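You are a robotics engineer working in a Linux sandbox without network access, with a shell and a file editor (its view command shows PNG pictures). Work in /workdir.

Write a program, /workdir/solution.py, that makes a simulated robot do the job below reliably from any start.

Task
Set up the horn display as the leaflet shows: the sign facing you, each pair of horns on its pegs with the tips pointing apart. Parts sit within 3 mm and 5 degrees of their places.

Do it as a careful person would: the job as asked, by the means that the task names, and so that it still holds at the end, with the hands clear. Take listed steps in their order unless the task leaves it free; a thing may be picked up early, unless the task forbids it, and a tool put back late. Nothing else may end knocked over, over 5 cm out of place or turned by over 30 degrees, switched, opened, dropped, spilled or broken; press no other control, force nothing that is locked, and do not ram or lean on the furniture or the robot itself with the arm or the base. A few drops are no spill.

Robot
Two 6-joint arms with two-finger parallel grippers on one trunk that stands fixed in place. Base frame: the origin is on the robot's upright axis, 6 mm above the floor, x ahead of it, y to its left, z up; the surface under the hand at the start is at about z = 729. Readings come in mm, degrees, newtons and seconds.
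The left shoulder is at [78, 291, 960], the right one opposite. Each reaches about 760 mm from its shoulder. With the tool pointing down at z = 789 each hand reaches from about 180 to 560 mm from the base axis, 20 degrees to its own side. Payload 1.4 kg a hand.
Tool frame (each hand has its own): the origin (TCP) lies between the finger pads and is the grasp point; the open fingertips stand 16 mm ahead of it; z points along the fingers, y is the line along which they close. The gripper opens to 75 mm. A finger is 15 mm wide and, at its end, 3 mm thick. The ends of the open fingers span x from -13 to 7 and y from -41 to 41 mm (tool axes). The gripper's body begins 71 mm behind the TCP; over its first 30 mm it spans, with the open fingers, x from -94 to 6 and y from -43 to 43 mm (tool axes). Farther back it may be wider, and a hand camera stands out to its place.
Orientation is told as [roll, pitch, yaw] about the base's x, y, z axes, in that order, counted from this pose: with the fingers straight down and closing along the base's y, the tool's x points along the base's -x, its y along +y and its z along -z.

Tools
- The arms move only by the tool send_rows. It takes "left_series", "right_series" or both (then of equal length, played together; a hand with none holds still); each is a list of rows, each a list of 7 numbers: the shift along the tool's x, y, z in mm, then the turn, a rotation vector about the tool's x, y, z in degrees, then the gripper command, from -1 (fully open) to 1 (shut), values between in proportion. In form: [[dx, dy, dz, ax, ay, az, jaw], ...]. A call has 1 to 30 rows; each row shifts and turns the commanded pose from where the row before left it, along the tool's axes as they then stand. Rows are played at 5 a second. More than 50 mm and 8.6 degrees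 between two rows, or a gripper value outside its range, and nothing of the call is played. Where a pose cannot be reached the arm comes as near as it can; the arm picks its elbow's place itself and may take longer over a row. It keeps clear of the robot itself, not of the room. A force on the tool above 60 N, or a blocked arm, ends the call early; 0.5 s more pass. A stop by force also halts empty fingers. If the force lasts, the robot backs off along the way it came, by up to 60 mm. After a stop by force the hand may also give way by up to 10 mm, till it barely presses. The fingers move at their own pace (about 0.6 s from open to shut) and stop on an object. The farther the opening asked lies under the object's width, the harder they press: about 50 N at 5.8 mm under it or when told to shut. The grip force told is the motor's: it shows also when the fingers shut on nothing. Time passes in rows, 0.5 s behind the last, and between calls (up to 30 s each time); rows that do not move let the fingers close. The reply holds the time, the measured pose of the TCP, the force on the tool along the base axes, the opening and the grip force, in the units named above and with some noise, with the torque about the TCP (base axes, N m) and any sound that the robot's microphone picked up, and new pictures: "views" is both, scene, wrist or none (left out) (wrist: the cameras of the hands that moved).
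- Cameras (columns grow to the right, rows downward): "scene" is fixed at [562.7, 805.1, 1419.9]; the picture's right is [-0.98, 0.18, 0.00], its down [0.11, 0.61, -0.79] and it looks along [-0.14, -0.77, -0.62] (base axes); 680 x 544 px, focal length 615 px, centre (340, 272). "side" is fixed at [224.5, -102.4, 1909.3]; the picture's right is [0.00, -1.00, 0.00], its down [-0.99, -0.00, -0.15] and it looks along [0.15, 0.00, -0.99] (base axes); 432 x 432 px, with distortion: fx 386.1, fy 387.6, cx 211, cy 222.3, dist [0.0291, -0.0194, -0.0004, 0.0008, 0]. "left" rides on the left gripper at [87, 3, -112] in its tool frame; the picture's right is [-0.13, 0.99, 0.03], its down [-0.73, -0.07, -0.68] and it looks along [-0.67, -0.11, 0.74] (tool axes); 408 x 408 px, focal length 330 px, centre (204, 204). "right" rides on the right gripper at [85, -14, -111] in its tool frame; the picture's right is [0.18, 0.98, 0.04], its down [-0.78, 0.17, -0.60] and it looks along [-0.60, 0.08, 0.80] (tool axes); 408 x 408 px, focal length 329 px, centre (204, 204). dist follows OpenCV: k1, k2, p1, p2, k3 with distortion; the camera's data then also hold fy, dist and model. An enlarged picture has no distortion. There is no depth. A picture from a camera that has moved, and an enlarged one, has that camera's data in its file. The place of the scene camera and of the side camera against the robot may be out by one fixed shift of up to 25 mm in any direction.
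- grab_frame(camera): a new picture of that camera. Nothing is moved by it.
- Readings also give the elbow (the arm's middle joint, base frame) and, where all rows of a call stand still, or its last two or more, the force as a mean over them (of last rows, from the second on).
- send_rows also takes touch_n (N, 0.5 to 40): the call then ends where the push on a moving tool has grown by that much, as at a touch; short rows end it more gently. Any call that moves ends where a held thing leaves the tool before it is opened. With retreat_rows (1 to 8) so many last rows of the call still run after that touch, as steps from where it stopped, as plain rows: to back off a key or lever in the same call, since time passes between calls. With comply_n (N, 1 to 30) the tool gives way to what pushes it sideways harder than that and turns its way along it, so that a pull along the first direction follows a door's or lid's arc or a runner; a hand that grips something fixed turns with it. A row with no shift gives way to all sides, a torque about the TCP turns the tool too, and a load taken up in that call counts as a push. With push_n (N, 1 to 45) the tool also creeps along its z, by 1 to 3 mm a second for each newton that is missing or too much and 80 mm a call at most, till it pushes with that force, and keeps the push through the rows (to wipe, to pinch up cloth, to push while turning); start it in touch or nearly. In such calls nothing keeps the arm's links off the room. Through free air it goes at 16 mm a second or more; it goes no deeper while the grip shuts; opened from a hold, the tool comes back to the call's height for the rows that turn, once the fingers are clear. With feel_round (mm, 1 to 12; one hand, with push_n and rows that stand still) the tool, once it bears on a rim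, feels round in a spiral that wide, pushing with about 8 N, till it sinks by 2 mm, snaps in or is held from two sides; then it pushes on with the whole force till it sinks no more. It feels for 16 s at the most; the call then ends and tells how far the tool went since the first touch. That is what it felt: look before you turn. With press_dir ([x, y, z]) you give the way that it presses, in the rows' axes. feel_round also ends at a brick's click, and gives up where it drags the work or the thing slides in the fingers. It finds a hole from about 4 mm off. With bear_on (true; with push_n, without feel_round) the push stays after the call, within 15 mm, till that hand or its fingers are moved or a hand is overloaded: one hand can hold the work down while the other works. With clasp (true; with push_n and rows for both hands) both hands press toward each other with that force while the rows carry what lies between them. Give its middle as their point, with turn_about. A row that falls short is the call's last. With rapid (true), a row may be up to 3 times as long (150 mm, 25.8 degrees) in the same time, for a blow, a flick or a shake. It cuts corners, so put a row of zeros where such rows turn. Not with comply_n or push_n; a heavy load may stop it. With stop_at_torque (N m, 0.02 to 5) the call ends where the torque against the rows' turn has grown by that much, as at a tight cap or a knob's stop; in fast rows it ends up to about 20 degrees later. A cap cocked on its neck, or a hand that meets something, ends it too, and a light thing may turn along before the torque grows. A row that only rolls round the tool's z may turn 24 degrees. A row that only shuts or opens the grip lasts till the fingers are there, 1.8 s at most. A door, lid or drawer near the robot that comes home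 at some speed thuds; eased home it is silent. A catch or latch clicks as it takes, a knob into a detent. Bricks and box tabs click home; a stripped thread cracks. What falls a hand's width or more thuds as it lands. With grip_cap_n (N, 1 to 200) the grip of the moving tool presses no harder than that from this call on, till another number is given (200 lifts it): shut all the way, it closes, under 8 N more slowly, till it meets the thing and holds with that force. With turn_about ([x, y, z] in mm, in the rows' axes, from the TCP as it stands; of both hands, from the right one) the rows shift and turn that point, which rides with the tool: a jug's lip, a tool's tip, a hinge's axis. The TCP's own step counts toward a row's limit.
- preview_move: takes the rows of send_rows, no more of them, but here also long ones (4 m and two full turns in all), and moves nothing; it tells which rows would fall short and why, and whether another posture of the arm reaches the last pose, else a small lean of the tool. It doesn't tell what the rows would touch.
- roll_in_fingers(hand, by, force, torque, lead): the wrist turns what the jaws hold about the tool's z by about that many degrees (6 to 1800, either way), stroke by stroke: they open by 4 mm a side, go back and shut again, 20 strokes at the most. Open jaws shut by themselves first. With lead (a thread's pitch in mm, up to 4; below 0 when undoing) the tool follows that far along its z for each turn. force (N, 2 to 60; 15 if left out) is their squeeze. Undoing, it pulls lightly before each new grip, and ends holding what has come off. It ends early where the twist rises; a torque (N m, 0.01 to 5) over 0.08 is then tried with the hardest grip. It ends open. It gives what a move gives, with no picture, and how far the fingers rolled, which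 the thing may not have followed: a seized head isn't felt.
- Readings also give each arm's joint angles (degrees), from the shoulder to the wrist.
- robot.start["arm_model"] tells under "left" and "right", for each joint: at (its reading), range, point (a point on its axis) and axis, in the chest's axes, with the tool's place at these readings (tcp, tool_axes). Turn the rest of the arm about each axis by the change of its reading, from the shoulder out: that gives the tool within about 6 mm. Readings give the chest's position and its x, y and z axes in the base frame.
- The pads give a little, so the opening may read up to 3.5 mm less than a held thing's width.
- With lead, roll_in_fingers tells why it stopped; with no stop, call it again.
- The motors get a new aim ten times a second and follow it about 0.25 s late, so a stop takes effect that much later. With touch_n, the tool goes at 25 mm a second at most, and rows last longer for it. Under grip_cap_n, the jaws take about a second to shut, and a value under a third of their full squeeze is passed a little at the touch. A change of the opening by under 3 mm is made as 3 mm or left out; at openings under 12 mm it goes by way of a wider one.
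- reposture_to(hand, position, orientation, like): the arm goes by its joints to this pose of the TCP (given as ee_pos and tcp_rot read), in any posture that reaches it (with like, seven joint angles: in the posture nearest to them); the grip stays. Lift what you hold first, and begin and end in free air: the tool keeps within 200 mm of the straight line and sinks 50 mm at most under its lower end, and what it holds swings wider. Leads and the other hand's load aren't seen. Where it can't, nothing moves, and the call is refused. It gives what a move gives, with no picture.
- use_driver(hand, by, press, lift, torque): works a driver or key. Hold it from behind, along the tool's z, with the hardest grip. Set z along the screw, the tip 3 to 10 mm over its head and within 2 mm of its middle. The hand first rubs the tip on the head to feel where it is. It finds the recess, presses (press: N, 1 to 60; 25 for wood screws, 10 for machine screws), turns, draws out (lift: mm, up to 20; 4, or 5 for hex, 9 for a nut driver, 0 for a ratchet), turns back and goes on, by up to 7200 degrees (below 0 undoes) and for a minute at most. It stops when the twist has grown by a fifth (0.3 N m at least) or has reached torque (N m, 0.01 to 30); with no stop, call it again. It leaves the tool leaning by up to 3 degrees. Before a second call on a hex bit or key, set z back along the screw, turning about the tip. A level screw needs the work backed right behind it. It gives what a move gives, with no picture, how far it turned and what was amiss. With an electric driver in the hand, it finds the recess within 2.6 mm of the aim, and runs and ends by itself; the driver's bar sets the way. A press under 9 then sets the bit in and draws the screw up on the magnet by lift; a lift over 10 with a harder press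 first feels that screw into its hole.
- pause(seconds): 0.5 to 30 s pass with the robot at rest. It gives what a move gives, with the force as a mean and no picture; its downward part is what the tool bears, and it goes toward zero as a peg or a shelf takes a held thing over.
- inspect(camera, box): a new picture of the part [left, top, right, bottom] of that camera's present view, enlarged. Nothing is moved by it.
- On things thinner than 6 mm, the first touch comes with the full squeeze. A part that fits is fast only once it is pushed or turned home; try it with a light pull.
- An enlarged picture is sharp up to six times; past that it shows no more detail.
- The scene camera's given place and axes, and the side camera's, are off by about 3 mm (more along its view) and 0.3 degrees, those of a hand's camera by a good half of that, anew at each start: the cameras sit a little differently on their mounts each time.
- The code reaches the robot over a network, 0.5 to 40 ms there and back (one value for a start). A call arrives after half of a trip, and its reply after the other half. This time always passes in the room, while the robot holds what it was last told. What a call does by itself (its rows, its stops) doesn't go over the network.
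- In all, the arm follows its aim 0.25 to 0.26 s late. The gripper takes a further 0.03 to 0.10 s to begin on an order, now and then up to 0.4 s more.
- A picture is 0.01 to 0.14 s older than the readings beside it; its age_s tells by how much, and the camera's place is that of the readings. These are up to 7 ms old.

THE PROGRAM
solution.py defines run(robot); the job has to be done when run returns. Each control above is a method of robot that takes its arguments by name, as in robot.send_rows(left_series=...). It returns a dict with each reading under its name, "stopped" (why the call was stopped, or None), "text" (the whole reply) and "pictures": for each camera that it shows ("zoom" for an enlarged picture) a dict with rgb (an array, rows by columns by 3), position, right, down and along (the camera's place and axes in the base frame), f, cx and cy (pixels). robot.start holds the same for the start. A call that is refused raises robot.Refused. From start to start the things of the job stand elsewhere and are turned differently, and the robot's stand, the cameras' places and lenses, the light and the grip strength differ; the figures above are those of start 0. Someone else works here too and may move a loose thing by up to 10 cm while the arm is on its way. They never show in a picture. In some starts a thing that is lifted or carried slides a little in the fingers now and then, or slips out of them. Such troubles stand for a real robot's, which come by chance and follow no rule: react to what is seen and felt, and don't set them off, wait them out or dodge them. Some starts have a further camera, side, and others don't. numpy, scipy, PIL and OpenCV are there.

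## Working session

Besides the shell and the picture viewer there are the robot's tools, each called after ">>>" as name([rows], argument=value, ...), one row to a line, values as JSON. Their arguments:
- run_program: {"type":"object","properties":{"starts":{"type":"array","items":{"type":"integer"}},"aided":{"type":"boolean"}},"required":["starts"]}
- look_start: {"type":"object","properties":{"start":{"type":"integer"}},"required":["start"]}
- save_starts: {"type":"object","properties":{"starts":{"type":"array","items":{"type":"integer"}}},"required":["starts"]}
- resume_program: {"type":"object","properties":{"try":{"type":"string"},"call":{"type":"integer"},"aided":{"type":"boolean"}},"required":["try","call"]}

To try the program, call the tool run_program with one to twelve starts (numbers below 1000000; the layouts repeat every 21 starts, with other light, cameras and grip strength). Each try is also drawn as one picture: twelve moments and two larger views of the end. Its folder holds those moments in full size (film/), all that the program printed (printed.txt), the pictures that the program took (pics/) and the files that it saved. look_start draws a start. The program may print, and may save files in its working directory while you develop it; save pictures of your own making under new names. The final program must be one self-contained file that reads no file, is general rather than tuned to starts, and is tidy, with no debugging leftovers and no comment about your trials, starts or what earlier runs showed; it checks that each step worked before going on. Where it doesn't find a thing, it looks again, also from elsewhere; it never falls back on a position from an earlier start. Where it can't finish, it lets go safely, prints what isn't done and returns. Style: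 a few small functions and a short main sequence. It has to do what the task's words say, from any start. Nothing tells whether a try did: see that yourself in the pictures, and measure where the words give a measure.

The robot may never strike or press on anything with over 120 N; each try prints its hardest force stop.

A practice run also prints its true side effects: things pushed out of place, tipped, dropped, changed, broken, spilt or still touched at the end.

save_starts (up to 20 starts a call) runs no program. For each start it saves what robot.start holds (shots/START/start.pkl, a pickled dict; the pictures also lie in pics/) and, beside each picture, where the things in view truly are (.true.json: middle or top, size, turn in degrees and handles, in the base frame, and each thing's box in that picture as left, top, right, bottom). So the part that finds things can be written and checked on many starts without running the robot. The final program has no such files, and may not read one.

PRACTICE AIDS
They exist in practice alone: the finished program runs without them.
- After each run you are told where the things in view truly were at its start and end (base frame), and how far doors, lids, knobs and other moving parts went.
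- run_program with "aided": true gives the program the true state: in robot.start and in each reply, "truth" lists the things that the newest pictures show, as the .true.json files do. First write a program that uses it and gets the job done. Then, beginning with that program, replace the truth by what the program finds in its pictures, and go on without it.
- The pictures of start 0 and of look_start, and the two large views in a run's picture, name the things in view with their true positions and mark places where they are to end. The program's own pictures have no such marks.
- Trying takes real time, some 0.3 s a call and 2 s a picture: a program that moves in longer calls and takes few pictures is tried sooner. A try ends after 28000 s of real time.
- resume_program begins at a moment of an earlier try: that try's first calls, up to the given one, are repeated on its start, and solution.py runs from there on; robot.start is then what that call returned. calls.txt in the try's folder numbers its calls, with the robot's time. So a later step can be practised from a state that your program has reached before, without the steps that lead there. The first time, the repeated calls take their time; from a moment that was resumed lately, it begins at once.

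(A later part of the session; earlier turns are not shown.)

```bash
cd /workdir && cat src/calib.py src/survey.py
```

```text
# ---------------------------------------------------------------- calibrating on the base
def best_fit(views, shape, guesses, sigma, scene=()):
    """The best of some guessed poses after fitting, with the share of its edges that were met."""
    trials = [Frame(T, shape) for T in guesses]
    marks = [fit(views, [trial], {trial: sigma}, scene)[0] for trial in trials]
    shares = [share * count / (count + 10) for share, count in marks]
    return (trials[np.argmax(shares)].T, max(shares)) if trials else (None, 0.0)


def find_base(cell):
    """The base's rough pose, from the fixed cameras or else from the hands'."""
    shape, bench = base_shape(), pose((500, 0, 760))
    tiles, stances = tiling(bench, (-160, 160), (-340, 340), 8), spun(np.eye(4), range(-28, 29, 4))
    spots = [None] * len(cell.cameras) + [(0, y, 0) for y in (100, -100, 250, -250, 0, 0)]
    found = []
    for source, spot in zip(list(cell.cameras) + cell.arms * 3, spots):
        if spot is None or face(cell, source, apply(bench, [spot]), 480):
            views = [cell.view(source, None if spot else tiles.reshape(-1, 3))]
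            found.append(best_fit(views, shape, search(views, shape, stances, tiles, spread=9), (8, 8, 20, 1, 1, 2)))
            if found[-1][1] > 0.55:
                break
            if spot:
                rest(cell, source)
    T, share = max(found, key=lambda pair: pair[1])
    if share < 0.3:
        raise Trouble("the base was not found")
    cell.base = Frame(pose(T[:3, 3], rot(Z * heading(T))), shape, kind="base")
    cell.things, cell.mounted = [cell.base], [cell.base]


def apparent_base(cell, view):
    """Where the base seems to be to a camera whose own pose is only roughly known."""
    base = cell.base
    stances, tiles = spun(pose(R=base.T[:3, :3]), range(-9, 10, 3)), tiling(base.T, (-60, 60), (-60, 60), 5)
    guesses = [base.T] + search([view], base.shape, stances, tiles, spread=8, most=3)
    return best_fit([view], base.shape, guesses, (6, 6, 12, 3, 3, 2), cell.things[1:])[0]


class Sighting:
    """A hand camera's view with the arm's readings, and the directions in which it saw landmarks."""

    def __init__(self, cell, arm):
        self.view, self.arm = cell.view(arm), arm
        self.sensed, self.posture, self.marks = arm.sensed, arm.posture, {}

    def measure(self, cell, thing, guess):
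        seen, view = Frame(guess, thing.shape), self.view
        others = [other for other in cell.things if other is not thing]
        share, count = fit([view], [seen], {seen: loose(3, 0.5)}, others, 12)[0]
        points = thing.shape.outline(apply(inv(seen.T), view.eye))[:, :3]
        self.marks.pop(thing, None)
        if share > 0.42 and count > 0.3 * len(points):
            points = points[view.sees(apply(seen.T, points), others)]
            points = points[np.linspace(0, len(points) - 1, 12).astype(int)]
            self.marks[thing] = points / cell.scale, unit(apply(inv(view.camera.world) @ seen.T, points))


def adjust(cell, sightings):
    """Find the arms' flaws, the things' poses and the kit's scale that best explain the sightings."""
    poses = np.array([thing.T for thing in cell.things])
    data = [[np.array(column) for column in zip(*[(s.sensed, s.posture, cell.things.index(thing), *marks)
                                                  for s in sightings if s.arm is arm for thing, marks in s.marks.items()])]
            for arm in cell.arms]

    def unpack(x):
        moves = x[49:].reshape(-1, 4)
        moved = pose(poses[:, :3, 3] + 50 * moves[:, :3], rot(10 * moves[:, 3:] * Z) @ poses[:, :3, :3])
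        return x[:48].reshape(2, 4, 6) * FLAW_SIZES, 1 + 0.04 * x[48], moved

    def misses(x):
        (flaws, scale, moved), found = unpack(x), [x]
        for arm, own, columns in zip(cell.arms, flaws, data):
            if columns:
                sensed, postures, which, landmarks, rays = columns
                seen = apply(inv(arm.corrected(sensed, postures, own) @ arm.mount) @ moved[which], landmarks * scale)
                miss = (seen - rays * norm(seen)[..., None]).reshape(len(seen), -1) / 1.2
                found.append((miss / (1 + norm(miss)[:, None] ** 2 / 9) ** 0.35).ravel())
        return np.concatenate(found)

    known = np.r_[np.ravel([arm.flaws / np.maximum(FLAW_SIZES, 1e-9) for arm in cell.arms]), (cell.scale - 1) / 0.04]
    flaws, cell.scale, moved = unpack(optimize.least_squares(misses, np.r_[known, np.zeros(4 * len(poses))], max_nfev=12, ftol=1e-3).x)
    for thing, T in zip(cell.things, moved):
        thing.T, thing.shape = T, cell.shape(thing.kind)
    for arm, own in zip(cell.arms, flaws):
        arm.flaws = own
        arm.sense(arm.sensed)
    for s in sightings:
        s.view.camera.parent.T = s.arm.corrected(s.sensed, s.posture, s.arm.flaws)


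def refine(cell, sightings):
    """Measure every known thing anew in every sighting, and adjust to that."""
    for sighting, thing in itertools.product(sightings, cell.things):
        sighting.measure(cell, thing, thing.T)
    adjust(cell, sightings)


def calibrate_mount(arm, pictures):
    """Where the hand's camera truly sits, from the edges of the open fingers."""
    camera = Frame(arm.told_mount)
    fit([View(picture, camera) for picture in pictures], [Frame(np.eye(4), hand_shape(FULL_OPEN))],
        {camera: (2, 2, 3, 0.2, 0.2, 0.2)})
    arm.mount = camera.T


def calibrate_fixed_camera(cell, name):
    """Where a fixed camera truly is among the known things; it is given up if they can't be made out."""
    views = [cell.view(name, thing.corners) for thing in cell.things[:6]]
    pivot = Frame(cell.base.T)
    camera = Frame(inv(apparent_base(cell, cell.view(name, cell.base.middle + 250 * SPHERE))) @ cell.cameras[name], parent=pivot)
    for view in views:
        view.camera = camera
    for sigma in (loose(4, 1), loose(1.5, 0.3)):
        marks = fit(views, cell.things, {pivot: sigma}, cell.things, 12)
    cell.cameras[name] = camera.world
    if marks.prod(1).sum() < 0.3 * marks[:, 1].sum() + 20:
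        del cell.cameras[name]


def calibrate(cell):
    """Look at the base from many sides with each hand, and learn from that how the arms err."""
    sightings = []
    for arm in cell.arms:
        arm.set_jaw(FULL_OPEN)
        calibrate_mount(arm, [cell.robot.grab_frame(camera=arm.hand)["pictures"][arm.hand]])
        rest(cell, arm)
    find_base(cell)
    for arm in cell.arms:
        rest(cell, cell.other(arm))
        own = []
        for _ in range(12):
            points = apply(cell.base.T, cell.base.shape.edges[::8, :3] * [1, 1, 0] + Z)
            if sum(bool(s.marks) for s in own) < 8 and face(cell, arm, points, 340, [s.view for s in own]):
                own.append(Sighting(cell, arm))
                own[-1].measure(cell, cell.base, apparent_base(cell, own[-1].view))
                if len(own) % 3 == 0:
                    adjust(cell, sightings + own)
        if sum(bool(s.marks) for s in own) < 4:
            raise Trouble(f"the {arm.hand} hand's camera could not make out the base")
        sightings += own
    adjust(cell, sightings)
    refine(cell, sightings)
    return sightings

# ---------------------------------------------------------------- finding the parts
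KIT = {"shelf": 2, "sign": 1, "side": 2, "horn": 12}
HORN_BALANCE = np.array([2.0, 0, 19.0])


def resting(shape, turns, gap=0.0):
    """Poses with these turns in which the shape's middle is over the origin and its lowest point at gap."""
    T = pose(R=turns)
    return pose(-apply(T, [shape.middle])[:, 0] * [1, 1, 0] + np.outer(gap - apply(T, shape.corners)[..., 2].min(1), Z)) @ T


def lying(horn):
    """How a horn's shape lies, rolled by each eighth of a turn."""
    rolls = [resting(horn, rot(np.outer(range(60, 125), Y)) @ rot(Z * roll)) for roll in range(0, 360, 45)]
    return np.array([poses[apply(poses, [HORN_BALANCE])[:, 0, 2].argmin()] for poses in rolls])


def stances_of(kind, shape):
    """The ways in which a part may stand or lie: for each, its poses and how far it may differ from them."""
    upright, level, tipped = np.eye(3)[None], (2, 2, 2, 0.2, 0.2, 2), (2, 2, 4, 5, 5, 12)
    if kind == "horn":
        return [(spun(np.eye(4), range(0, 360, 15)), (1.5, 1.5, 1.5, 0.2, 0.2, 6)), (spun(lying(shape), range(0, 360, 15)), tipped)]
    return [(spun(resting(shape, upright, 8.0 * (kind == "shelf")), np.linspace(0, 360 if kind == "side" else 180, 60, False)), level)]


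def nearest_views(cell, views, thing, most=6):
    """The views that show the thing best."""
    points = carried(thing.world, thing.shape.balls)[::3, :3]
    merits = [view.sees(points, cell.others(thing)).mean() * min(view.f / norm(view.eye - thing.middle), 1.3) for view in views]
    return [views[i] for i in np.argsort(merits)[::-1][:most] if merits[i] > 0.1]


def agreement(views, thing, scene):
    """The share of the thing's edges that the views show, each allowed to err a little."""
    marks = np.zeros((len(views), 2))
    for mark, view in zip(marks, views):
        seen = Frame(thing.world, thing.shape)
        mark[:] = fit([view], [seen], {seen: loose(1, 0.3)}, [other for other in scene if other is not thing], 4)[0]
    return marks.prod(1).sum() / (marks[:, 1].sum() + 15)


def fit_in_views(cell, views, thing, sigma, scene):
    """Fit the thing to the views that show it best; returns the share of its edges met in them."""
    views = nearest_views(cell, views, thing)
    fit(views, [thing], {thing: sigma}, scene, 12, 1.0)
    return agreement(views, thing, scene)


def upright(thing):
    return thing.world[2, 2] > 0.9


def overlaps(thing, others):
    return clearance(carried(thing.world, thing.shape.balls), others) < -2.5


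def candidates(cell, views, kind, tiles, wanted, variants=1):
    """Parts of a kind that the views show apart from the known things, the surest first, with their marks."""
    shape, found, chosen = cell.shape(kind), [], []
    for stances, sigma in stances_of(kind, shape):
        sure = [thing for mark, thing in chosen if mark > 0.55]
        if len(sure) >= wanted:
            break
        most = 5 * (wanted - len(sure)) + 5
        for T in search(views, shape, stances, cell.grounded(tiles), cell.things + sure, 5, most, variants):
            thing = Frame(T, shape, kind=kind)
            if not overlaps(thing, sure):
                found.append((fit_in_views(cell, views, thing, sigma, cell.things + sure), thing))
                sure += [thing] * int(found[-1][0] > 0.55 and variants == 1)
        chosen = []
        for mark, thing in sorted(found, key=lambda pair: -pair[0]):
            if not overlaps(thing, cell.things + [other for _, other in chosen]):
                chosen.append((mark, thing))
    return chosen


def find_leaflet(cell, views):
    """The leaflet, which leans back behind the base."""
    shape, foot = leaflet_shape(), cell.base.T @ pose((145, 0, -26))
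    stances = spun(pose(R=foot[:3, :3] @ rot(-60 * Y)), range(-24, 25, 2))
    guesses = search(views, shape, stances, tiling(foot, (-70, 110), (-200, 200), 5), spread=7, most=3)
    return Frame(best_fit(views, shape, guesses, (4, 4, 2, 1, 1, 1), cell.things)[0], shape, kind="leaflet")


def stand_under(thing, level):
    """Room for the low holders or battens on which a board is delivered."""
    height, margin = {"shelf": (7, (4, 0)), "sign": (12, (9, -40)), "side": (14, (-22, 8))}[thing.kind]
    x, y = (span(0, size) for size in np.ptp(thing.shape.corners, axis=0)[:2] + 2 * np.array(margin))
    return Frame(thing.T, Shape([box(x, y, level - thing.T[2, 3] + np.array([0, height]))]))


def sweep(cell, earlier=()):
    """Sightings of the whole bench, each half by its own hand."""
    sightings = []
    for arm, side in zip(cell.arms[::-1], (-1, 1)):
        for x, y in ((-140, 120), (50, 170), (90, 310), (-130, 300), (-100, 440), (100, 450)):
            points = apply(cell.base.T, (x, side * y, 1) + box((-60, 0, 60), (-70, 0, 70), [0]))
            for _ in range(2):
                if face(cell, arm, points, 360, [s.view for s in [*earlier, *sightings[-1:]]]):
                    sightings.append(Sighting(cell, arm))
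        rest(cell, arm)
    return sightings


def close_views(cell, points, distance, count=2, facing=Z, margin=0.0):
    """Enlarged views of the points from several sides, by the nearer hand."""
    arm, views = cell.nearer_arm(points.mean(0)), []
    rest(cell, cell.other(arm))
    while len(views) < count and face(cell, arm, points, distance, views, facing):
        views.append(cell.view(arm, np.vstack([points, points.mean(0) + margin * SPHERE])))
    return views


def examine(cell, kind, point, reach):
    """The likeliest part of a kind within reach of a point, and its mark, from a close look."""
    extent = reach + cell.shape(kind).radius
    views = close_views(cell, point + box((-extent, 0, extent), (-extent, 0, extent), [0]), 130 + 1.6 * extent, 3)
    found = candidates(cell, views, kind, tiling(pose(point), (-reach, reach), (-reach, reach), 3), 1, 4) if views else []
    return found[0] if found else (0.0, None)


def find_parts(cell, sightings, kind):
    """Add all parts of a kind to the known things; doubtful ones get a closer look."""
    tiles = tiling(cell.base.T, (-240, 260), (-550, 550), 4) if kind == "horn" else tiling(cell.base.T, (-240, 130), (-400, 400), 6)
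    missing = KIT[kind] - sum(thing.kind == kind for thing in cell.things)
    for _ in range(3):
        for mark, thing in candidates(cell, [s.view for s in sightings], kind, tiles, missing)[:missing + 3]:
            if mark < 0.45 or kind == "horn" and (mark < 0.55 or not upright(thing)):
                mark, thing = examine(cell, kind, thing.middle, 20)
            if mark > 0.43:
                cell.things.append(thing)
                missing -= 1
            if not missing:
                return
        sightings += sweep(cell, sightings)
    print(f"Not found: {missing} of the {kind} parts.")


def find_again(cell, kind):
    """Forget the loose parts of a kind, and search the whole bench for them."""
    cell.things = [thing for thing in cell.things if thing.kind != kind or thing in cell.mounted]
    sightings = sweep(cell)
    find_parts(cell, sightings, kind)
    colour_horns(cell, [s.view for s in sightings])


def look_for(cell, thing, reach):
    """Find a loose thing anew near where it was, or else forget it."""
    cell.things.remove(thing)
    for distance in sorted({reach, 110}):
        mark, found = examine(cell, thing.kind, cell.grounded(thing.middle), distance)
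        log('look_for', distance, mark, found and offset(thing.T, found.T))
        if mark > 0.43:
            thing.T = found.T
            cell.things.append(thing)
            return


def follow_base(cell):
    """If the base has been pushed, let all that stands on its mat go along."""
    base = cell.base
    views = [cell.view(source, base.middle + 220 * SPHERE) for source in [*cell.cameras, *cell.arms]]
    views = nearest_views(cell, views, base)
    T, share = best_fit(views, base.shape, [apparent_base(cell, view) for view in views], (4, 4, 2, 0.3, 0.3, 2), cell.things[1:])
    log('follow_base', share, T is not None and offset(base.T, T), agreement(views, base, cell.things))
    if share > 0.4 and agreement(views, Frame(T, base.shape), cell.things[1:]) > agreement(views, base, cell.things) + 0.15:
        move = pose([*T[:2, 3], base.T[2, 3]], rot(Z * heading(T))) @ inv(base.T)
        for thing in cell.things + cell.unknown:
            if cell.grounded(thing.middle)[2] > cell.mat.world[2, 3] - 1:
                thing.T = move @ thing.T


def turn_lettering(cell, views, sign):
    """Turn the sign's frame so that the face with the lettering looks along its -x."""
    lettered = []
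    for side in (-1, 1):
        points = apply(sign.T, box([side * SIGN_THICK], np.linspace(-100, 100, 60), np.linspace(28, 50, 8)) * cell.scale)
        contrasts = []
        for view in views:
            seen = points[view.sees(points, cell.things, sign)]
            if len(seen) > 150 and side * unit(view.eye - sign.middle) @ sign.T[:3, 0] > 0.25:
                dark, light = np.percentile(view.sample(view.project(seen))[:, 0], (30, 93)) + 10
                contrasts.append(light / dark)
        lettered.append(np.median(contrasts or [1.5]))
    if lettered[1] > lettered[0]:
        sign.T = sign.T @ turn(Z * 180)


COLOURS = {"black": (0.22, 0.22, 0.23), "red": (0.65, 0.2, 0.2), "gold": (0.95, 0.72, 0.25),
           "green": (0.3, 0.55, 0.3), "white": (0.95, 0.95, 0.93), "blue": (0.25, 0.38, 0.75)}


def tint(cell, views, thing, points, grey_points):
    """The colour at the points against that at some neutral points, as logarithms."""
    found = []
    for view in views:
        groups = [group[view.sees(group, cell.others(thing))] for group in (points, grey_points)]
        if min(map(len, groups)) > 2:
            own, grey = (np.log(np.median(view.sample(view.project(group)), 0) + 6.0) for group in groups)
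            found.append(own - grey)
    return np.median(found or [np.zeros(3)], 0)


def name_colours(tints, names):
    """Names for the tints, with each of the names used once at most."""
    misses = (np.reshape(tints, (-1, 1, 3)) - np.log([COLOURS[name] for name in names])) @ CONTRAST
    return [names[j] for j in optimize.linear_sum_assignment(norm(misses) ** 2)[1]]


def colour_horns(cell, views):
    """Give the horns that have no colour yet those that are left."""
    horns, tints, names = [], [], 2 * list(COLOURS)
    for horn in (thing for thing in cell.things if thing.kind == "horn"):
        if horn.colour:
            names.remove(horn.colour)
        else:
            around = cell.grounded(circle(horn.middle, 55, 40)[:, :3]) + Z
            tints.append(tint(cell, nearest_views(cell, views, horn), horn, apply(horn.T, horn.shape.rings[5:20, :3]), around))
            horns.append(horn)
    for horn, colour in zip(horns, name_colours(tints, names)):
        horn.colour = colour


def read_leaflet(cell, views, leaflet):
    """The colours of the six pairs in the leaflet's plan: front row first, left before right."""
    plan = Frame(leaflet.T @ pose(PLAN_AT + Z), plan_shape())
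    views = views + close_views(cell, plan.middle + 1.4 * (plan.corners - plan.middle) + 5 * Z, 280, 2, plan.T[:3, 2])
    views = nearest_views(cell, views, plan)
    if fit_in_views(cell, views, plan, loose(3, 1), cell.others(leaflet)) < 0.45:
        raise Trouble("the leaflet's plan could not be read")
    paper = apply(plan.T, box([49], np.linspace(-60, 60, 30), [0]))
    pairs = [box(span(x, 8), [y + d for y in pair for d in (-4, 4)], [0]) * PLAN_SCALE for x in ROW_X for pair in (PEG_Y[:2], PEG_Y[2:])]
    return name_colours([tint(cell, views, leaflet, apply(plan.T, points), paper) for points in pairs], list(COLOURS))


def note_bare_spots(cell, views):
    """Remember the spots on the bench that some view shows to be plain and bare."""
    spots = cell.grounded(apply(cell.base.T, box(range(-215, 100, 15), range(-480, 481, 15), [0])))
    patches = spots[:, None] + np.vstack([circle(Z, radius, 20)[:, :3] for radius in (8, 16, 24)])
    bare = np.zeros(len(spots), bool)
    for view in views:
        near = np.flatnonzero(~bare & view.sees(spots + Z, cell.things))
        shades = np.log(view.sample(view.project(patches[near])) + 10.0) @ CONTRAST
        bare[near] = (np.ptp(shades, axis=1) < (0.3, 0.12, 0.16)).all(1) if len(near) else False
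    level = np.ptp(cell.grounded(patches)[..., 2], axis=1) == 0
    cell.bare_spots = np.unique(np.vstack([cell.bare_spots, spots[bare & level]]), axis=0)


def furnish(cell):
    """Add the mat, the bench and the bounds of the work round the base."""
    bounds = [box((-900, 900), y, (-300, 900)) for y in ((-900, -630), (700, 900))]
    bench = box((-900, 600), (-700, 700), (-300, -(MAT_DEPTH + MAT_THICK) * cell.scale))
    cell.mat = Frame(pose(np.array([-58, 0, -MAT_DEPTH]) * cell.scale), mat_shape().scaled(cell.scale), cell.base)
    cell.fixtures += [Frame(np.eye(4), Shape(bounds + [bench]), cell.base), cell.mat]


def survey(cell):
    """Calibrate, find every part and read the leaflet; returns the colours of the six pairs."""
    sightings = calibrate(cell)
    furnish(cell)
    sightings += sweep(cell)
    for kind in ("shelf", "sign", "side"):
        find_parts(cell, sightings, kind)
    refine(cell, sightings)
    refine(cell, sightings)
    views = [s.view for s in sightings]
    fit(views, [cell.mat], {cell.mat: (6, 6, 0.3, 0, 0, 0.5)}, cell.things)
    leaflet = find_leaflet(cell, views)
    cell.things.append(leaflet)
    cell.unknown = [Frame(cell.base.T, Shape([box((-260, 600), (-700, 700), (-90, 55))]))]
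    find_parts(cell, sightings, "horn")
    cell.unknown = [stand_under(thing, cell.mat.world[2, 3]) for thing in cell.things if thing.kind in ("shelf", "sign", "side")]
    for name in list(cell.cameras):
        calibrate_fixed_camera(cell, name)
    for sign in (thing for thing in cell.things if thing.kind == "sign"):
        turn_lettering(cell, views, sign)
    colour_horns(cell, [s.view for s in sightings])
    note_bare_spots(cell, views)
    for arm in cell.arms:
        arm.rest_toward(cell.base.middle)
    return read_leaflet(cell, views, leaflet)
```

```bash
cd /workdir && cat src/plan.py src/watch.py
```

```text
# ---------------------------------------------------------------- choosing grips
# A grip: the tool's pose on the part, how the part is tilted when it is put down, the width held, a cost.
GRIP = np.dtype([("pose", float, (4, 4)), ("tilt", float, (4, 4)), ("width", float), ("cost", float)])
SPARE = {"side": 26, "sign": 24, "shelf": 16, "horn": 11}
HOVER = {"side": (0, 0, 32), "sign": (0, 0, 42), "shelf": (-10, 0, 30), "horn": (0, 0, 26)}
MOUTH = {"side": -14.4, "sign": SIGN_CUT, "shelf": -SHELF_THICK, "horn": 0.0}
LEANS = {"shelf": {0: 0, 2: 0.5, 4: 1.1, 6: 2, 8: 3.7, 10: 6.7}, "sign": {4: 0.6, 6: 0, 8: 1.5, 10: 4.5}}
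STAND_OFF = 50.0
Move = collections.namedtuple("Move", "cost how arm grip target next_grip", defaults=[None] * 5)
NO_MOVE = Move(np.inf)


def cheapest(moves):
    return min(moves, key=lambda move: move.cost, default=NO_MOVE)


def dearer(move, extra):
    return move._replace(cost=move.cost + extra)


def grip_list(poses, widths, costs):
    return np.rec.fromarrays([poses, np.broadcast_to(np.eye(4), np.shape(poses)), widths, costs], GRIP)


def joined(lists):
    return np.concatenate(lists).view(np.recarray)


def grips_at(spots, turns, pitches, depth):
    """Grips on spots (x, y, z, width, cost) so far ahead of the tool's origin, pitched about the jaws' line."""
    spots, R = np.array(spots, float), (turns[:, None] @ rot(np.outer(pitches, Y)) @ DOWN).reshape(-1, 3, 3)
    T = pose(spots[:, None, :3], R) @ pose(-depth * Z)
    return grip_list(T.reshape(-1, 4, 4), *np.repeat(spots[:, 3:], len(R), 0).T)


@functools.lru_cache(maxsize=None)
def all_grips(cell, arm, kind):
    """The grips that fit a kind of part, cheaper where they hold it better."""
    k, fan = np.array([cell.scale] * 4 + [1]), range(-114, 115, 6)
    along_x, along_y, along_z = rot([90 * Z, -90 * Z]), rot([0 * Z, 180 * Z]), rot([90 * X, -90 * X])
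    if kind == "side":
        faces = [(x, 0, z, SIDE_THICK, (x / 45) ** 2) for x, z in (
            (-40, 18), (-15, 20), (0, 40), (0, 62), (20, 40), (20, 62), (45, 30), (45, 60), (52, 85), (52, 108))]
        sets = [grips_at(faces * k, along_y, fan, 4),
                grips_at([(NOTCH_X, 0, z, 27, 2.5) for z in (96, 112)] * k, along_x, fan, 12)]
    elif kind == "sign":
        faces = [(0, y, z, SIGN_THICK, (y / 70) ** 2 + 0.3 * (z > 60)) for y in range(-132, 133, 12) for z in (30, 46, 56, 63)]
        sets = [grips_at(faces * k, along_x, fan, 4)]
    elif kind == "shelf":
        edges = [(0, y, z, SHELF_WIDTH, (y / 50) ** 2) for y in range(-90, 91, 15) for z in (-4, -2)]
        faces = [(-17, y, -SHELF_THICK / 2, SHELF_THICK, (y / 70) ** 2 + 0.5) for y in range(-80, 81, 20)]
        front = grips_at(faces * k, along_z, range(-140, -39, 10), 4)
        sets = [grips_at(edges * k, along_x, range(-60, 61, 5), 9), front,
                grip_list(turn(180 * Z) @ front.pose, front.width, front.cost)]
    else:
        heights = np.array([13, 18, 25, 33])
        centres, radii = horn_line(heights / HORN_HEIGHT)
        spots = np.column_stack([centres, 2 * radii, (heights / 20) ** 2])
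        grips = grips_at(spots * k, rot(np.outer(range(6, 360, 12), Z)), range(-120, 121, 6), 7)
        slant = abs(grips.pose[:, 0, 1]) * np.repeat(heights - 5, len(grips) // len(heights)) / 80
        grips.cost += (slant / 0.22) ** 2
        sets = [grips[slant < 0.26]]
    grips = joined(sets)
    upper = arm.hand_balls[:, 2] < -15
    part = [Frame(np.eye(4), cell.shape(kind))]
    return grips[clearance(carried(grips.pose, arm.opened(grips.width)[:, upper]), part) > 1]


def leaning(kind, grips, sense):
    """Each grip with the board leaning by each of the small angles at which it still goes home."""
    (angles, costs), pivot = np.tile(np.transpose(list(LEANS[kind].items())), len(grips)), MOUTH[kind] * Z
    grips = np.repeat(grips, len(LEANS[kind]))
    if len(grips):
        grips.tilt = pose(pivot, rot(np.outer(sense * angles, Y))) @ pose(-pivot)
        grips.cost += costs
    return grips


def standable(arm, grips):
    """The grips with which a horn can be stood up, at worst tipped so little that it rights itself."""
    if not len(grips):
        return grips
    tips, grips = np.arange(0, 22, 3), grips.copy()
    axes = unit(np.cross(grips.pose[:, :3, 2], -Z))
    tipped = pose(np.multiply.outer(HORN_GIRTH[0] * np.sin(np.radians(tips)), Z)[:, None],
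                  rot(np.multiply.outer(tips, axes).reshape(-1, 3)).reshape(len(tips), -1, 3, 3))
    balls = arm.opened(grips.width)
    gaps = np.array([(apply(T @ grips.pose, balls[..., :3])[..., 2] - balls[..., 3]).min(-1) for T in tipped])
    choice = ((tips[:, None] / 10) ** 2 + 6 * np.exp(-gaps / 2)).argmin(0), np.arange(len(grips))
    grips.tilt, grips.cost = tipped[choice], grips.cost + (tips[choice[0]] / 10) ** 2
    return grips[gaps[choice] > 1]


def rate(cell, arm, thing, poses, grips, stations=5):
    """The cost of having the thing in each grip at each pose.

    It is high where joints or fingers have little room, and where a step has failed before.
    The arm has to reach so many stations: hovering, halfway down, there, and twice backed off.
    """
    T, lift = poses[:, None] @ (grips.tilt @ grips.pose), HOVER[thing.kind][2] * Z
    ways = [(lift, 0), (lift / 2, 0), (0 * Z, 0), (0 * Z, 0.4 * STAND_OFF), (0 * Z, STAND_OFF)]
    room = arm.reach(pose(lift) @ T)[1]
    costs, at = np.where(room > 1, grips.cost + 12 / np.maximum(room, 1), np.inf), np.nonzero(room > 1)
    if stations > 1 and len(at[0]):
        postures, rooms = arm.reach(np.array([pose(up) @ T[at] @ pose(-back * Z) for up, back in ways]))
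        room = rooms[:stations].min(0)
        obstacles = cell.obstacles(thing) + cell.other(arm).parts(cell.other(arm).rest)
        gaps = np.where(room > 1, 12.0, -9)
        for station in (2, 0, 1, 3, 4):
            live = gaps > -1
            if live.any():
                balls = arm.balls(postures[station, live], grips.width[at[1][live]] + SPARE[thing.kind] * (station > 1))
                gaps[live] = np.minimum(gaps[live], arm.gaps(postures[station, live], balls, obstacles, 12).min(1))
        cramped = 12 / np.maximum(room, 1) + 6 * np.exp(-np.maximum(gaps, -1) / 2) + (rooms.min(0) < 1)
        tried = sum(np.exp(-(((T[at] - mishap) * [2, 2, 2, 0.01]) ** 2).sum((1, 2))) for mishap in cell.mishaps)
        costs[at] = np.where(gaps > -1, grips.cost[at[1]] + cramped + tried, np.inf)
    return costs


def usable(cell, arm, thing, T, grips, stations=5):
    """The grips that work on the thing at a pose, with the cost of that added."""
    grips = grips.copy()
    if len(grips):
        grips.cost = rate(cell, arm, thing, T[None], grips, stations)[0]
    return grips[np.isfinite(grips.cost)]


def mounting(cell, arm, thing, T, grips):
    """The grips with which the thing can be put in its place."""
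    if thing.kind in LEANS:
        return usable(cell, arm, thing, T, leaning(thing.kind, grips, -np.sign(T[0, 0])), 3)
    return usable(cell, arm, thing, T, grips)


def some(cell, grips, count=50):
    """A varied choice among the cheaper grips."""
    return grips[np.argsort(grips.cost - 0.8 * cell.random.gumbel(size=len(grips)))[:count]]


def crowding(gaps):
    return np.where(gaps > 12, 600 / (gaps ** 2 + 1), np.inf)


def plan_hand_over(cell, thing, giver, first, taker, second):
    """The cheapest way to pass the thing from hand to hand in the air."""
    first, second, random, best = some(cell, first), some(cell, second), cell.random, NO_MOVE
    if not (len(first) and len(second)):
        return best
    spare, backs = SPARE[thing.kind], pose(np.outer((0, -STAND_OFF), Z))[:, None]
    hands = carried(second.pose @ backs, taker.opened(second.width + spare))
    pairs = np.array([crowding(clearance(hands, giver.hand_parts(grip.pose, grip.width + spare), 60).min(0)) for grip in first])
    R = rot(random.normal(0, 35, (900, 3))) @ rot(np.outer(random.uniform(0, 360, 900), Z))
    poses = pose(random.uniform((280, -150, 950), (560, 150, 1150), (900, 3)), R) @ pose(-thing.shape.middle)
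    poses = poses[clearance(carried(poses, thing.shape.balls), cell.obstacles(thing)) > 25]
    sides = (giver, first), (taker, second)
    hopes = [(giving[:, None] + pairs + taking).min() for giving, taking in zip(
        *(rate(cell, arm, thing, poses, grips, 1) for arm, grips in sides))]
    poses = poses[np.argsort(hopes)[:20]]
    for T, giving, taking in zip(poses, *(rate(cell, arm, thing, poses, grips) for arm, grips in sides)):
        balls = taker.balls(taker.reach(T @ second.pose @ backs)[0], second.width + spare)
        hopes = giving + (pairs + taking).min(1)
        for i in np.argsort(hopes)[:5]:
            if hopes[i] < best.cost:
                parts = giver.parts(giver.reach(T @ first.pose[i])[0], first.width[i] + spare)
                costs = giving[i] + taking + crowding(clearance(balls, parts, 60).min(0))
                best = cheapest([best, Move(costs.min(), "hand over", giver, first[i], T, second[costs.argmin()])])
    return best


def plan_board_regrip(cell, thing, entries, exits):
    """Pass the board to the other hand: for good, or else to get it back in a better grip."""
    exits = [(arm, grip_list(grips.pose, grips.width, grips.cost)) for arm, grips in exits]
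    best = cheapest(plan_hand_over(cell, thing, *entry, *exit) for entry in entries for exit in exits if entry[0] is not exit[0])
    for (arm, first), (last, second), _ in itertools.product(entries, exits, range(4)):
        if arm is last and len(first) and len(second) and best.cost > 8 + second.cost.min():
            helper = cell.other(arm)
            back = plan_hand_over(cell, thing, helper, all_grips(cell, helper, thing.kind), arm, second)
            if back.arm:
                between_grip = grip_list([back.grip.pose], [back.grip.width], [back.cost])
                best = cheapest([best, plan_hand_over(cell, thing, arm, first, helper, between_grip)])
    return best


def plan_set_down(cell, thing, giver, first, taker, second, stances):
    """The cheapest way to set the thing down in one of the stances and take it anew."""
    spots = cell.bare_spots[clearance(np.insert(cell.bare_spots + 15 * Z, 3, 0, 1)[:, None], cell.others(thing), 50) > 42]
    if not (len(spots) and len(first) and len(second)):
        return NO_MOVE
    first, second = some(cell, first), some(cell, second)
    sides = (giver, first), (taker, grip_list(second.pose, second.width, second.cost))
    poses = pose(cell.random.choice(spots, 500)) @ cell.random.choice(spun(stances, range(0, 360, 10)), 500)
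    poses = poses[clearance(carried(poses, thing.shape.balls), cell.others(thing) + cell.unknown) > 12]
    poses = poses[np.argsort(sum(rate(cell, arm, thing, poses, grips, 1).min(1) for arm, grips in sides))[:24]]
    return cheapest(Move(giving.min() + taking.min(), "set down", giver, first[giving.argmin()], T)
                    for T, giving, taking in zip(poses, *(rate(cell, arm, thing, poses, grips) for arm, grips in sides)))


def plan_horn_regrip(cell, horn, entries, exits):
    """Stand the horn where it can be taken to its peg; else anywhere; else lay it where it can be stood up."""
    best, entries = NO_MOVE, [(arm, grips) for arm, grips in entries if len(grips)]
    upright = [(arm, standable(arm, some(cell, all_grips(cell, arm, "horn"), 600))) for arm in cell.arms]
    anyhow = [option for option, (_, grips) in zip(upright, exits) if len(grips)]
    for extra, options in ((0, exits), (7, anyhow)):
        for (giver, first), option in itertools.product(entries, options):
            if best.cost > extra + first.cost.min() + 3:
                move = plan_set_down(cell, horn, giver, standable(giver, first), *option, np.eye(4))
                best = cheapest([best, dearer(move, extra)])
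    for (giver, first), (taker, second) in itertools.product(entries, upright):
        if best.cost > 14 + first.cost.min():
            move = plan_set_down(cell, horn, giver, first, taker, second[second.pose[:, 2, 2] > -0.75], lying(horn.shape)[[2, 6]])
            best = cheapest([best, dearer(move, 9)])
    return best


def plan(cell, thing, goal):
    """The next move that brings a thing, loose or in a hand, toward its goal."""
    holders = [arm for arm in cell.arms if arm.held is thing]
    if holders:
        entries = [(arm, grip_list([inv(thing.T)], [arm.opening], [0])) for arm in holders]
    else:
        entries = [(arm, usable(cell, arm, thing, thing.T, joined([all_grips(cell, arm, thing.kind), *cell.last_grips.get(thing, [])])))
                   for arm in cell.arms]
    best = cheapest(Move(grips.cost.min(), "mount", arm, grips[grips.cost.argmin()], T)
                    for arm, first in entries for T in goal for grips in [mounting(cell, arm, thing, T, first)] if len(grips))
    if best.cost < 5 + 3 * len(holders):
        return best
    exits = [(arm, joined([mounting(cell, arm, thing, T, all_grips(cell, arm, thing.kind)) for T in goal])) for arm in cell.arms]
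    regrip = plan_horn_regrip if thing.kind == "horn" else plan_board_regrip
    return cheapest([best, dearer(regrip(cell, thing, entries, exits), 1)])


# ---------------------------------------------------------------- watching a part
# Half the way between a part's two joints, and the room round each that is worth enlarging.
JOINTS = {"side": (33 * X, box((-20, 20), (-20, 20), (-4, 50))), "horn": (0 * X, box((-24, 24), (-24, 24), (-6, 66))),
          "shelf": (SLOT_Y * Y, box((-30, 30), (-30, 30), (-10, 42))), "sign": (SLOT_Y * Y, box((-30, 30), (-30, 30), (-24, 40)))}
SLIP = np.array([1.5, 0.7, 1.5, 1.5, 3, 1.5])


def joints(cell, kind, T):
    return apply(T, (np.outer((-1, 1), JOINTS[kind][0]) + MOUTH[kind] * Z) * cell.scale)


def shoot(cell, sources, thing, *targets):
    """For each camera, enlarged views of those joints of the thing, and of their targets, that it has before it."""
    spread, around = JOINTS[thing.kind]
    zones = np.hstack([joints(cell, thing.kind, T)[:, None] + around @ T[:3, :3].T for T in (thing.world, *targets)])
    zones, shots = zones if norm(spread) > 50 else [np.vstack(zones)], []
    for source in sources:
        views = [cell.view(source, zone) for zone in zones if cell.blank_view(source).sees(zone, []).mean() > 0.3]
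        shots.append((source, views + ([cell.view(source)] if source is sources[0] and len(views) < len(zones) else [])))
    return [(source, views) for source, views in shots if views]


def restore(poses):
    for frame, T in poses.items():
        frame.T = T


def measure(cell, shots, thing, sigma, boards=(), supports=()):
    """Fit each shot's camera, then the thing, within sigma if that will do; returns the shares of edges met.

    The boards serve as landmarks, and the supports among them have the last word.
    """
    holder, free, views = thing.parent, {}, [view for _, own in shots for view in own]
    scene = cell.things + [Frame(pose(-2 * Z), cell.mat.shape, cell.mat)]
    seat = Frame(np.eye(4), parent=holder) if holder else Frame(thing.T)
    thing.attach(seat)
    for source, own in shots:
        pivot, holds = Frame(pose(thing.middle)), source in cell.arms and source.held is thing
        if holds:
            holder.attach(pivot)
        for view in own:
            view.camera.attach(holder if holds else pivot)
        free[pivot] = loose(0.7, 0.1) if source in cell.cameras else loose(1, 0.2)
        fit(own, [thing, *boards], {pivot: 3 * free[pivot]}, scene, 40)
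    start, trials = {frame: frame.T for frame in (*free, seat)}, []
    for enough, wider in ((0.62, sigma), (0.42, np.maximum(sigma, loose(4, 5))), (0, loose(10, 12))):
        restore(start)
        fit(views, [thing], {seat: wider}, scene, 40 * len(trials) + 24)
        share = fit(views, [thing, *boards], {**free, seat: wider / 3}, scene, 1)[0, 0]
        trials.append((share - 0.07 * len(trials), wider / 3, {frame: frame.T for frame in start}))
        if share > enough:
            break
    _, free[seat], best = max(trials, key=lambda trial: trial[0])
    restore(best)
    marks = fit(views, [thing, *supports], free, scene, 1)
    log('meas', thing.kind, [round(float(t[0]), 2) for t in trials], marks.round(2).tolist(), 'seat', offset(start[seat], seat.T), 'piv', *[p.T[:3, 3] - thing.middle for p in list(free)[:1]]); show(views, [thing, *boards], cell)
    thing.attach(holder)
    return marks.prod(1) / (marks[:, 1] + 10)


def gauge(cell, arm, thing, sigma, target=None):
    """Measure how a thing stands against the hand and, near its target, against the parts already mounted."""
    sources, boards, supports = [arm, cell.other(arm), *cell.cameras], [], []
    if target is None:
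        shots = shoot(cell, sources[:1] if thing.kind == "horn" else sources, thing)
    else:
        shots = shoot(cell, sources, thing, target)
        boards, supports = landmarks(cell, thing, target)
    shares = measure(cell, shots, thing, sigma, boards, supports)
    for source, views in shots:
        if source is arm or source is cell.other(arm) and source.held:
            source.locate(views[-1].camera.world @ inv(source.mount))
    if target is not None: log('  off', offset(target, thing.world))
    if shares[0] < 0.36:
        raise Trouble(f"the {thing.kind} is not where it should be")
    if supports and shares[1:].max() < 0.3:
        raise Trouble(f"the place for the {thing.kind} is not where it should be")


def landmarks(cell, thing, target):
    """The boards already mounted, and those of them on which the thing is to rest."""
    boards = [other for other in cell.mounted if other is not thing and other.kind != "horn"]
    return boards, [board for board in boards if clearance(carried(target, thing.shape.balls), [board]) < 1]


def audit(cell, things):
    """Measure things that should sit in their places; returns the shares of their edges met."""
    shots, sigma = [], (0.6, 0.6, 0.6, 0.5, 0.5, 0.5)
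    if things[0].kind == "horn":
        points = np.vstack([apply(thing.T, thing.shape.rings[8:, :3]) for thing in things])
        behind = unit(Z - 0.6 * np.mean([thing.T[:3, 0] for thing in things], 0))
        shots = [(None, [view]) for view in close_views(cell, points, 170 + 15 * len(things), 2 + len(things) // 3, behind, 80)]
        sigma = (0.6, 0.6, 0.3, 0.03, 0.03, 6)
    shares = []
    for thing in things:
        sources = list(cell.cameras) + ([] if len(shots) > 1 else cell.arms)
        shares.append(measure(cell, shots + shoot(cell, sources, thing), thing, sigma, *landmarks(cell, thing, thing.T))[0])
    return shares


def sits(thing, poses, degrees=2.5):
    """Whether the thing is in one of the poses, turned about its upright by so many degrees at most."""
    misses = offset(poses, thing.world)
    return bool(((norm(misses[..., :3]) < 2.2) & (norm(misses[..., 3:] / (3.5, 3.5, degrees)) < 1)).any())
```

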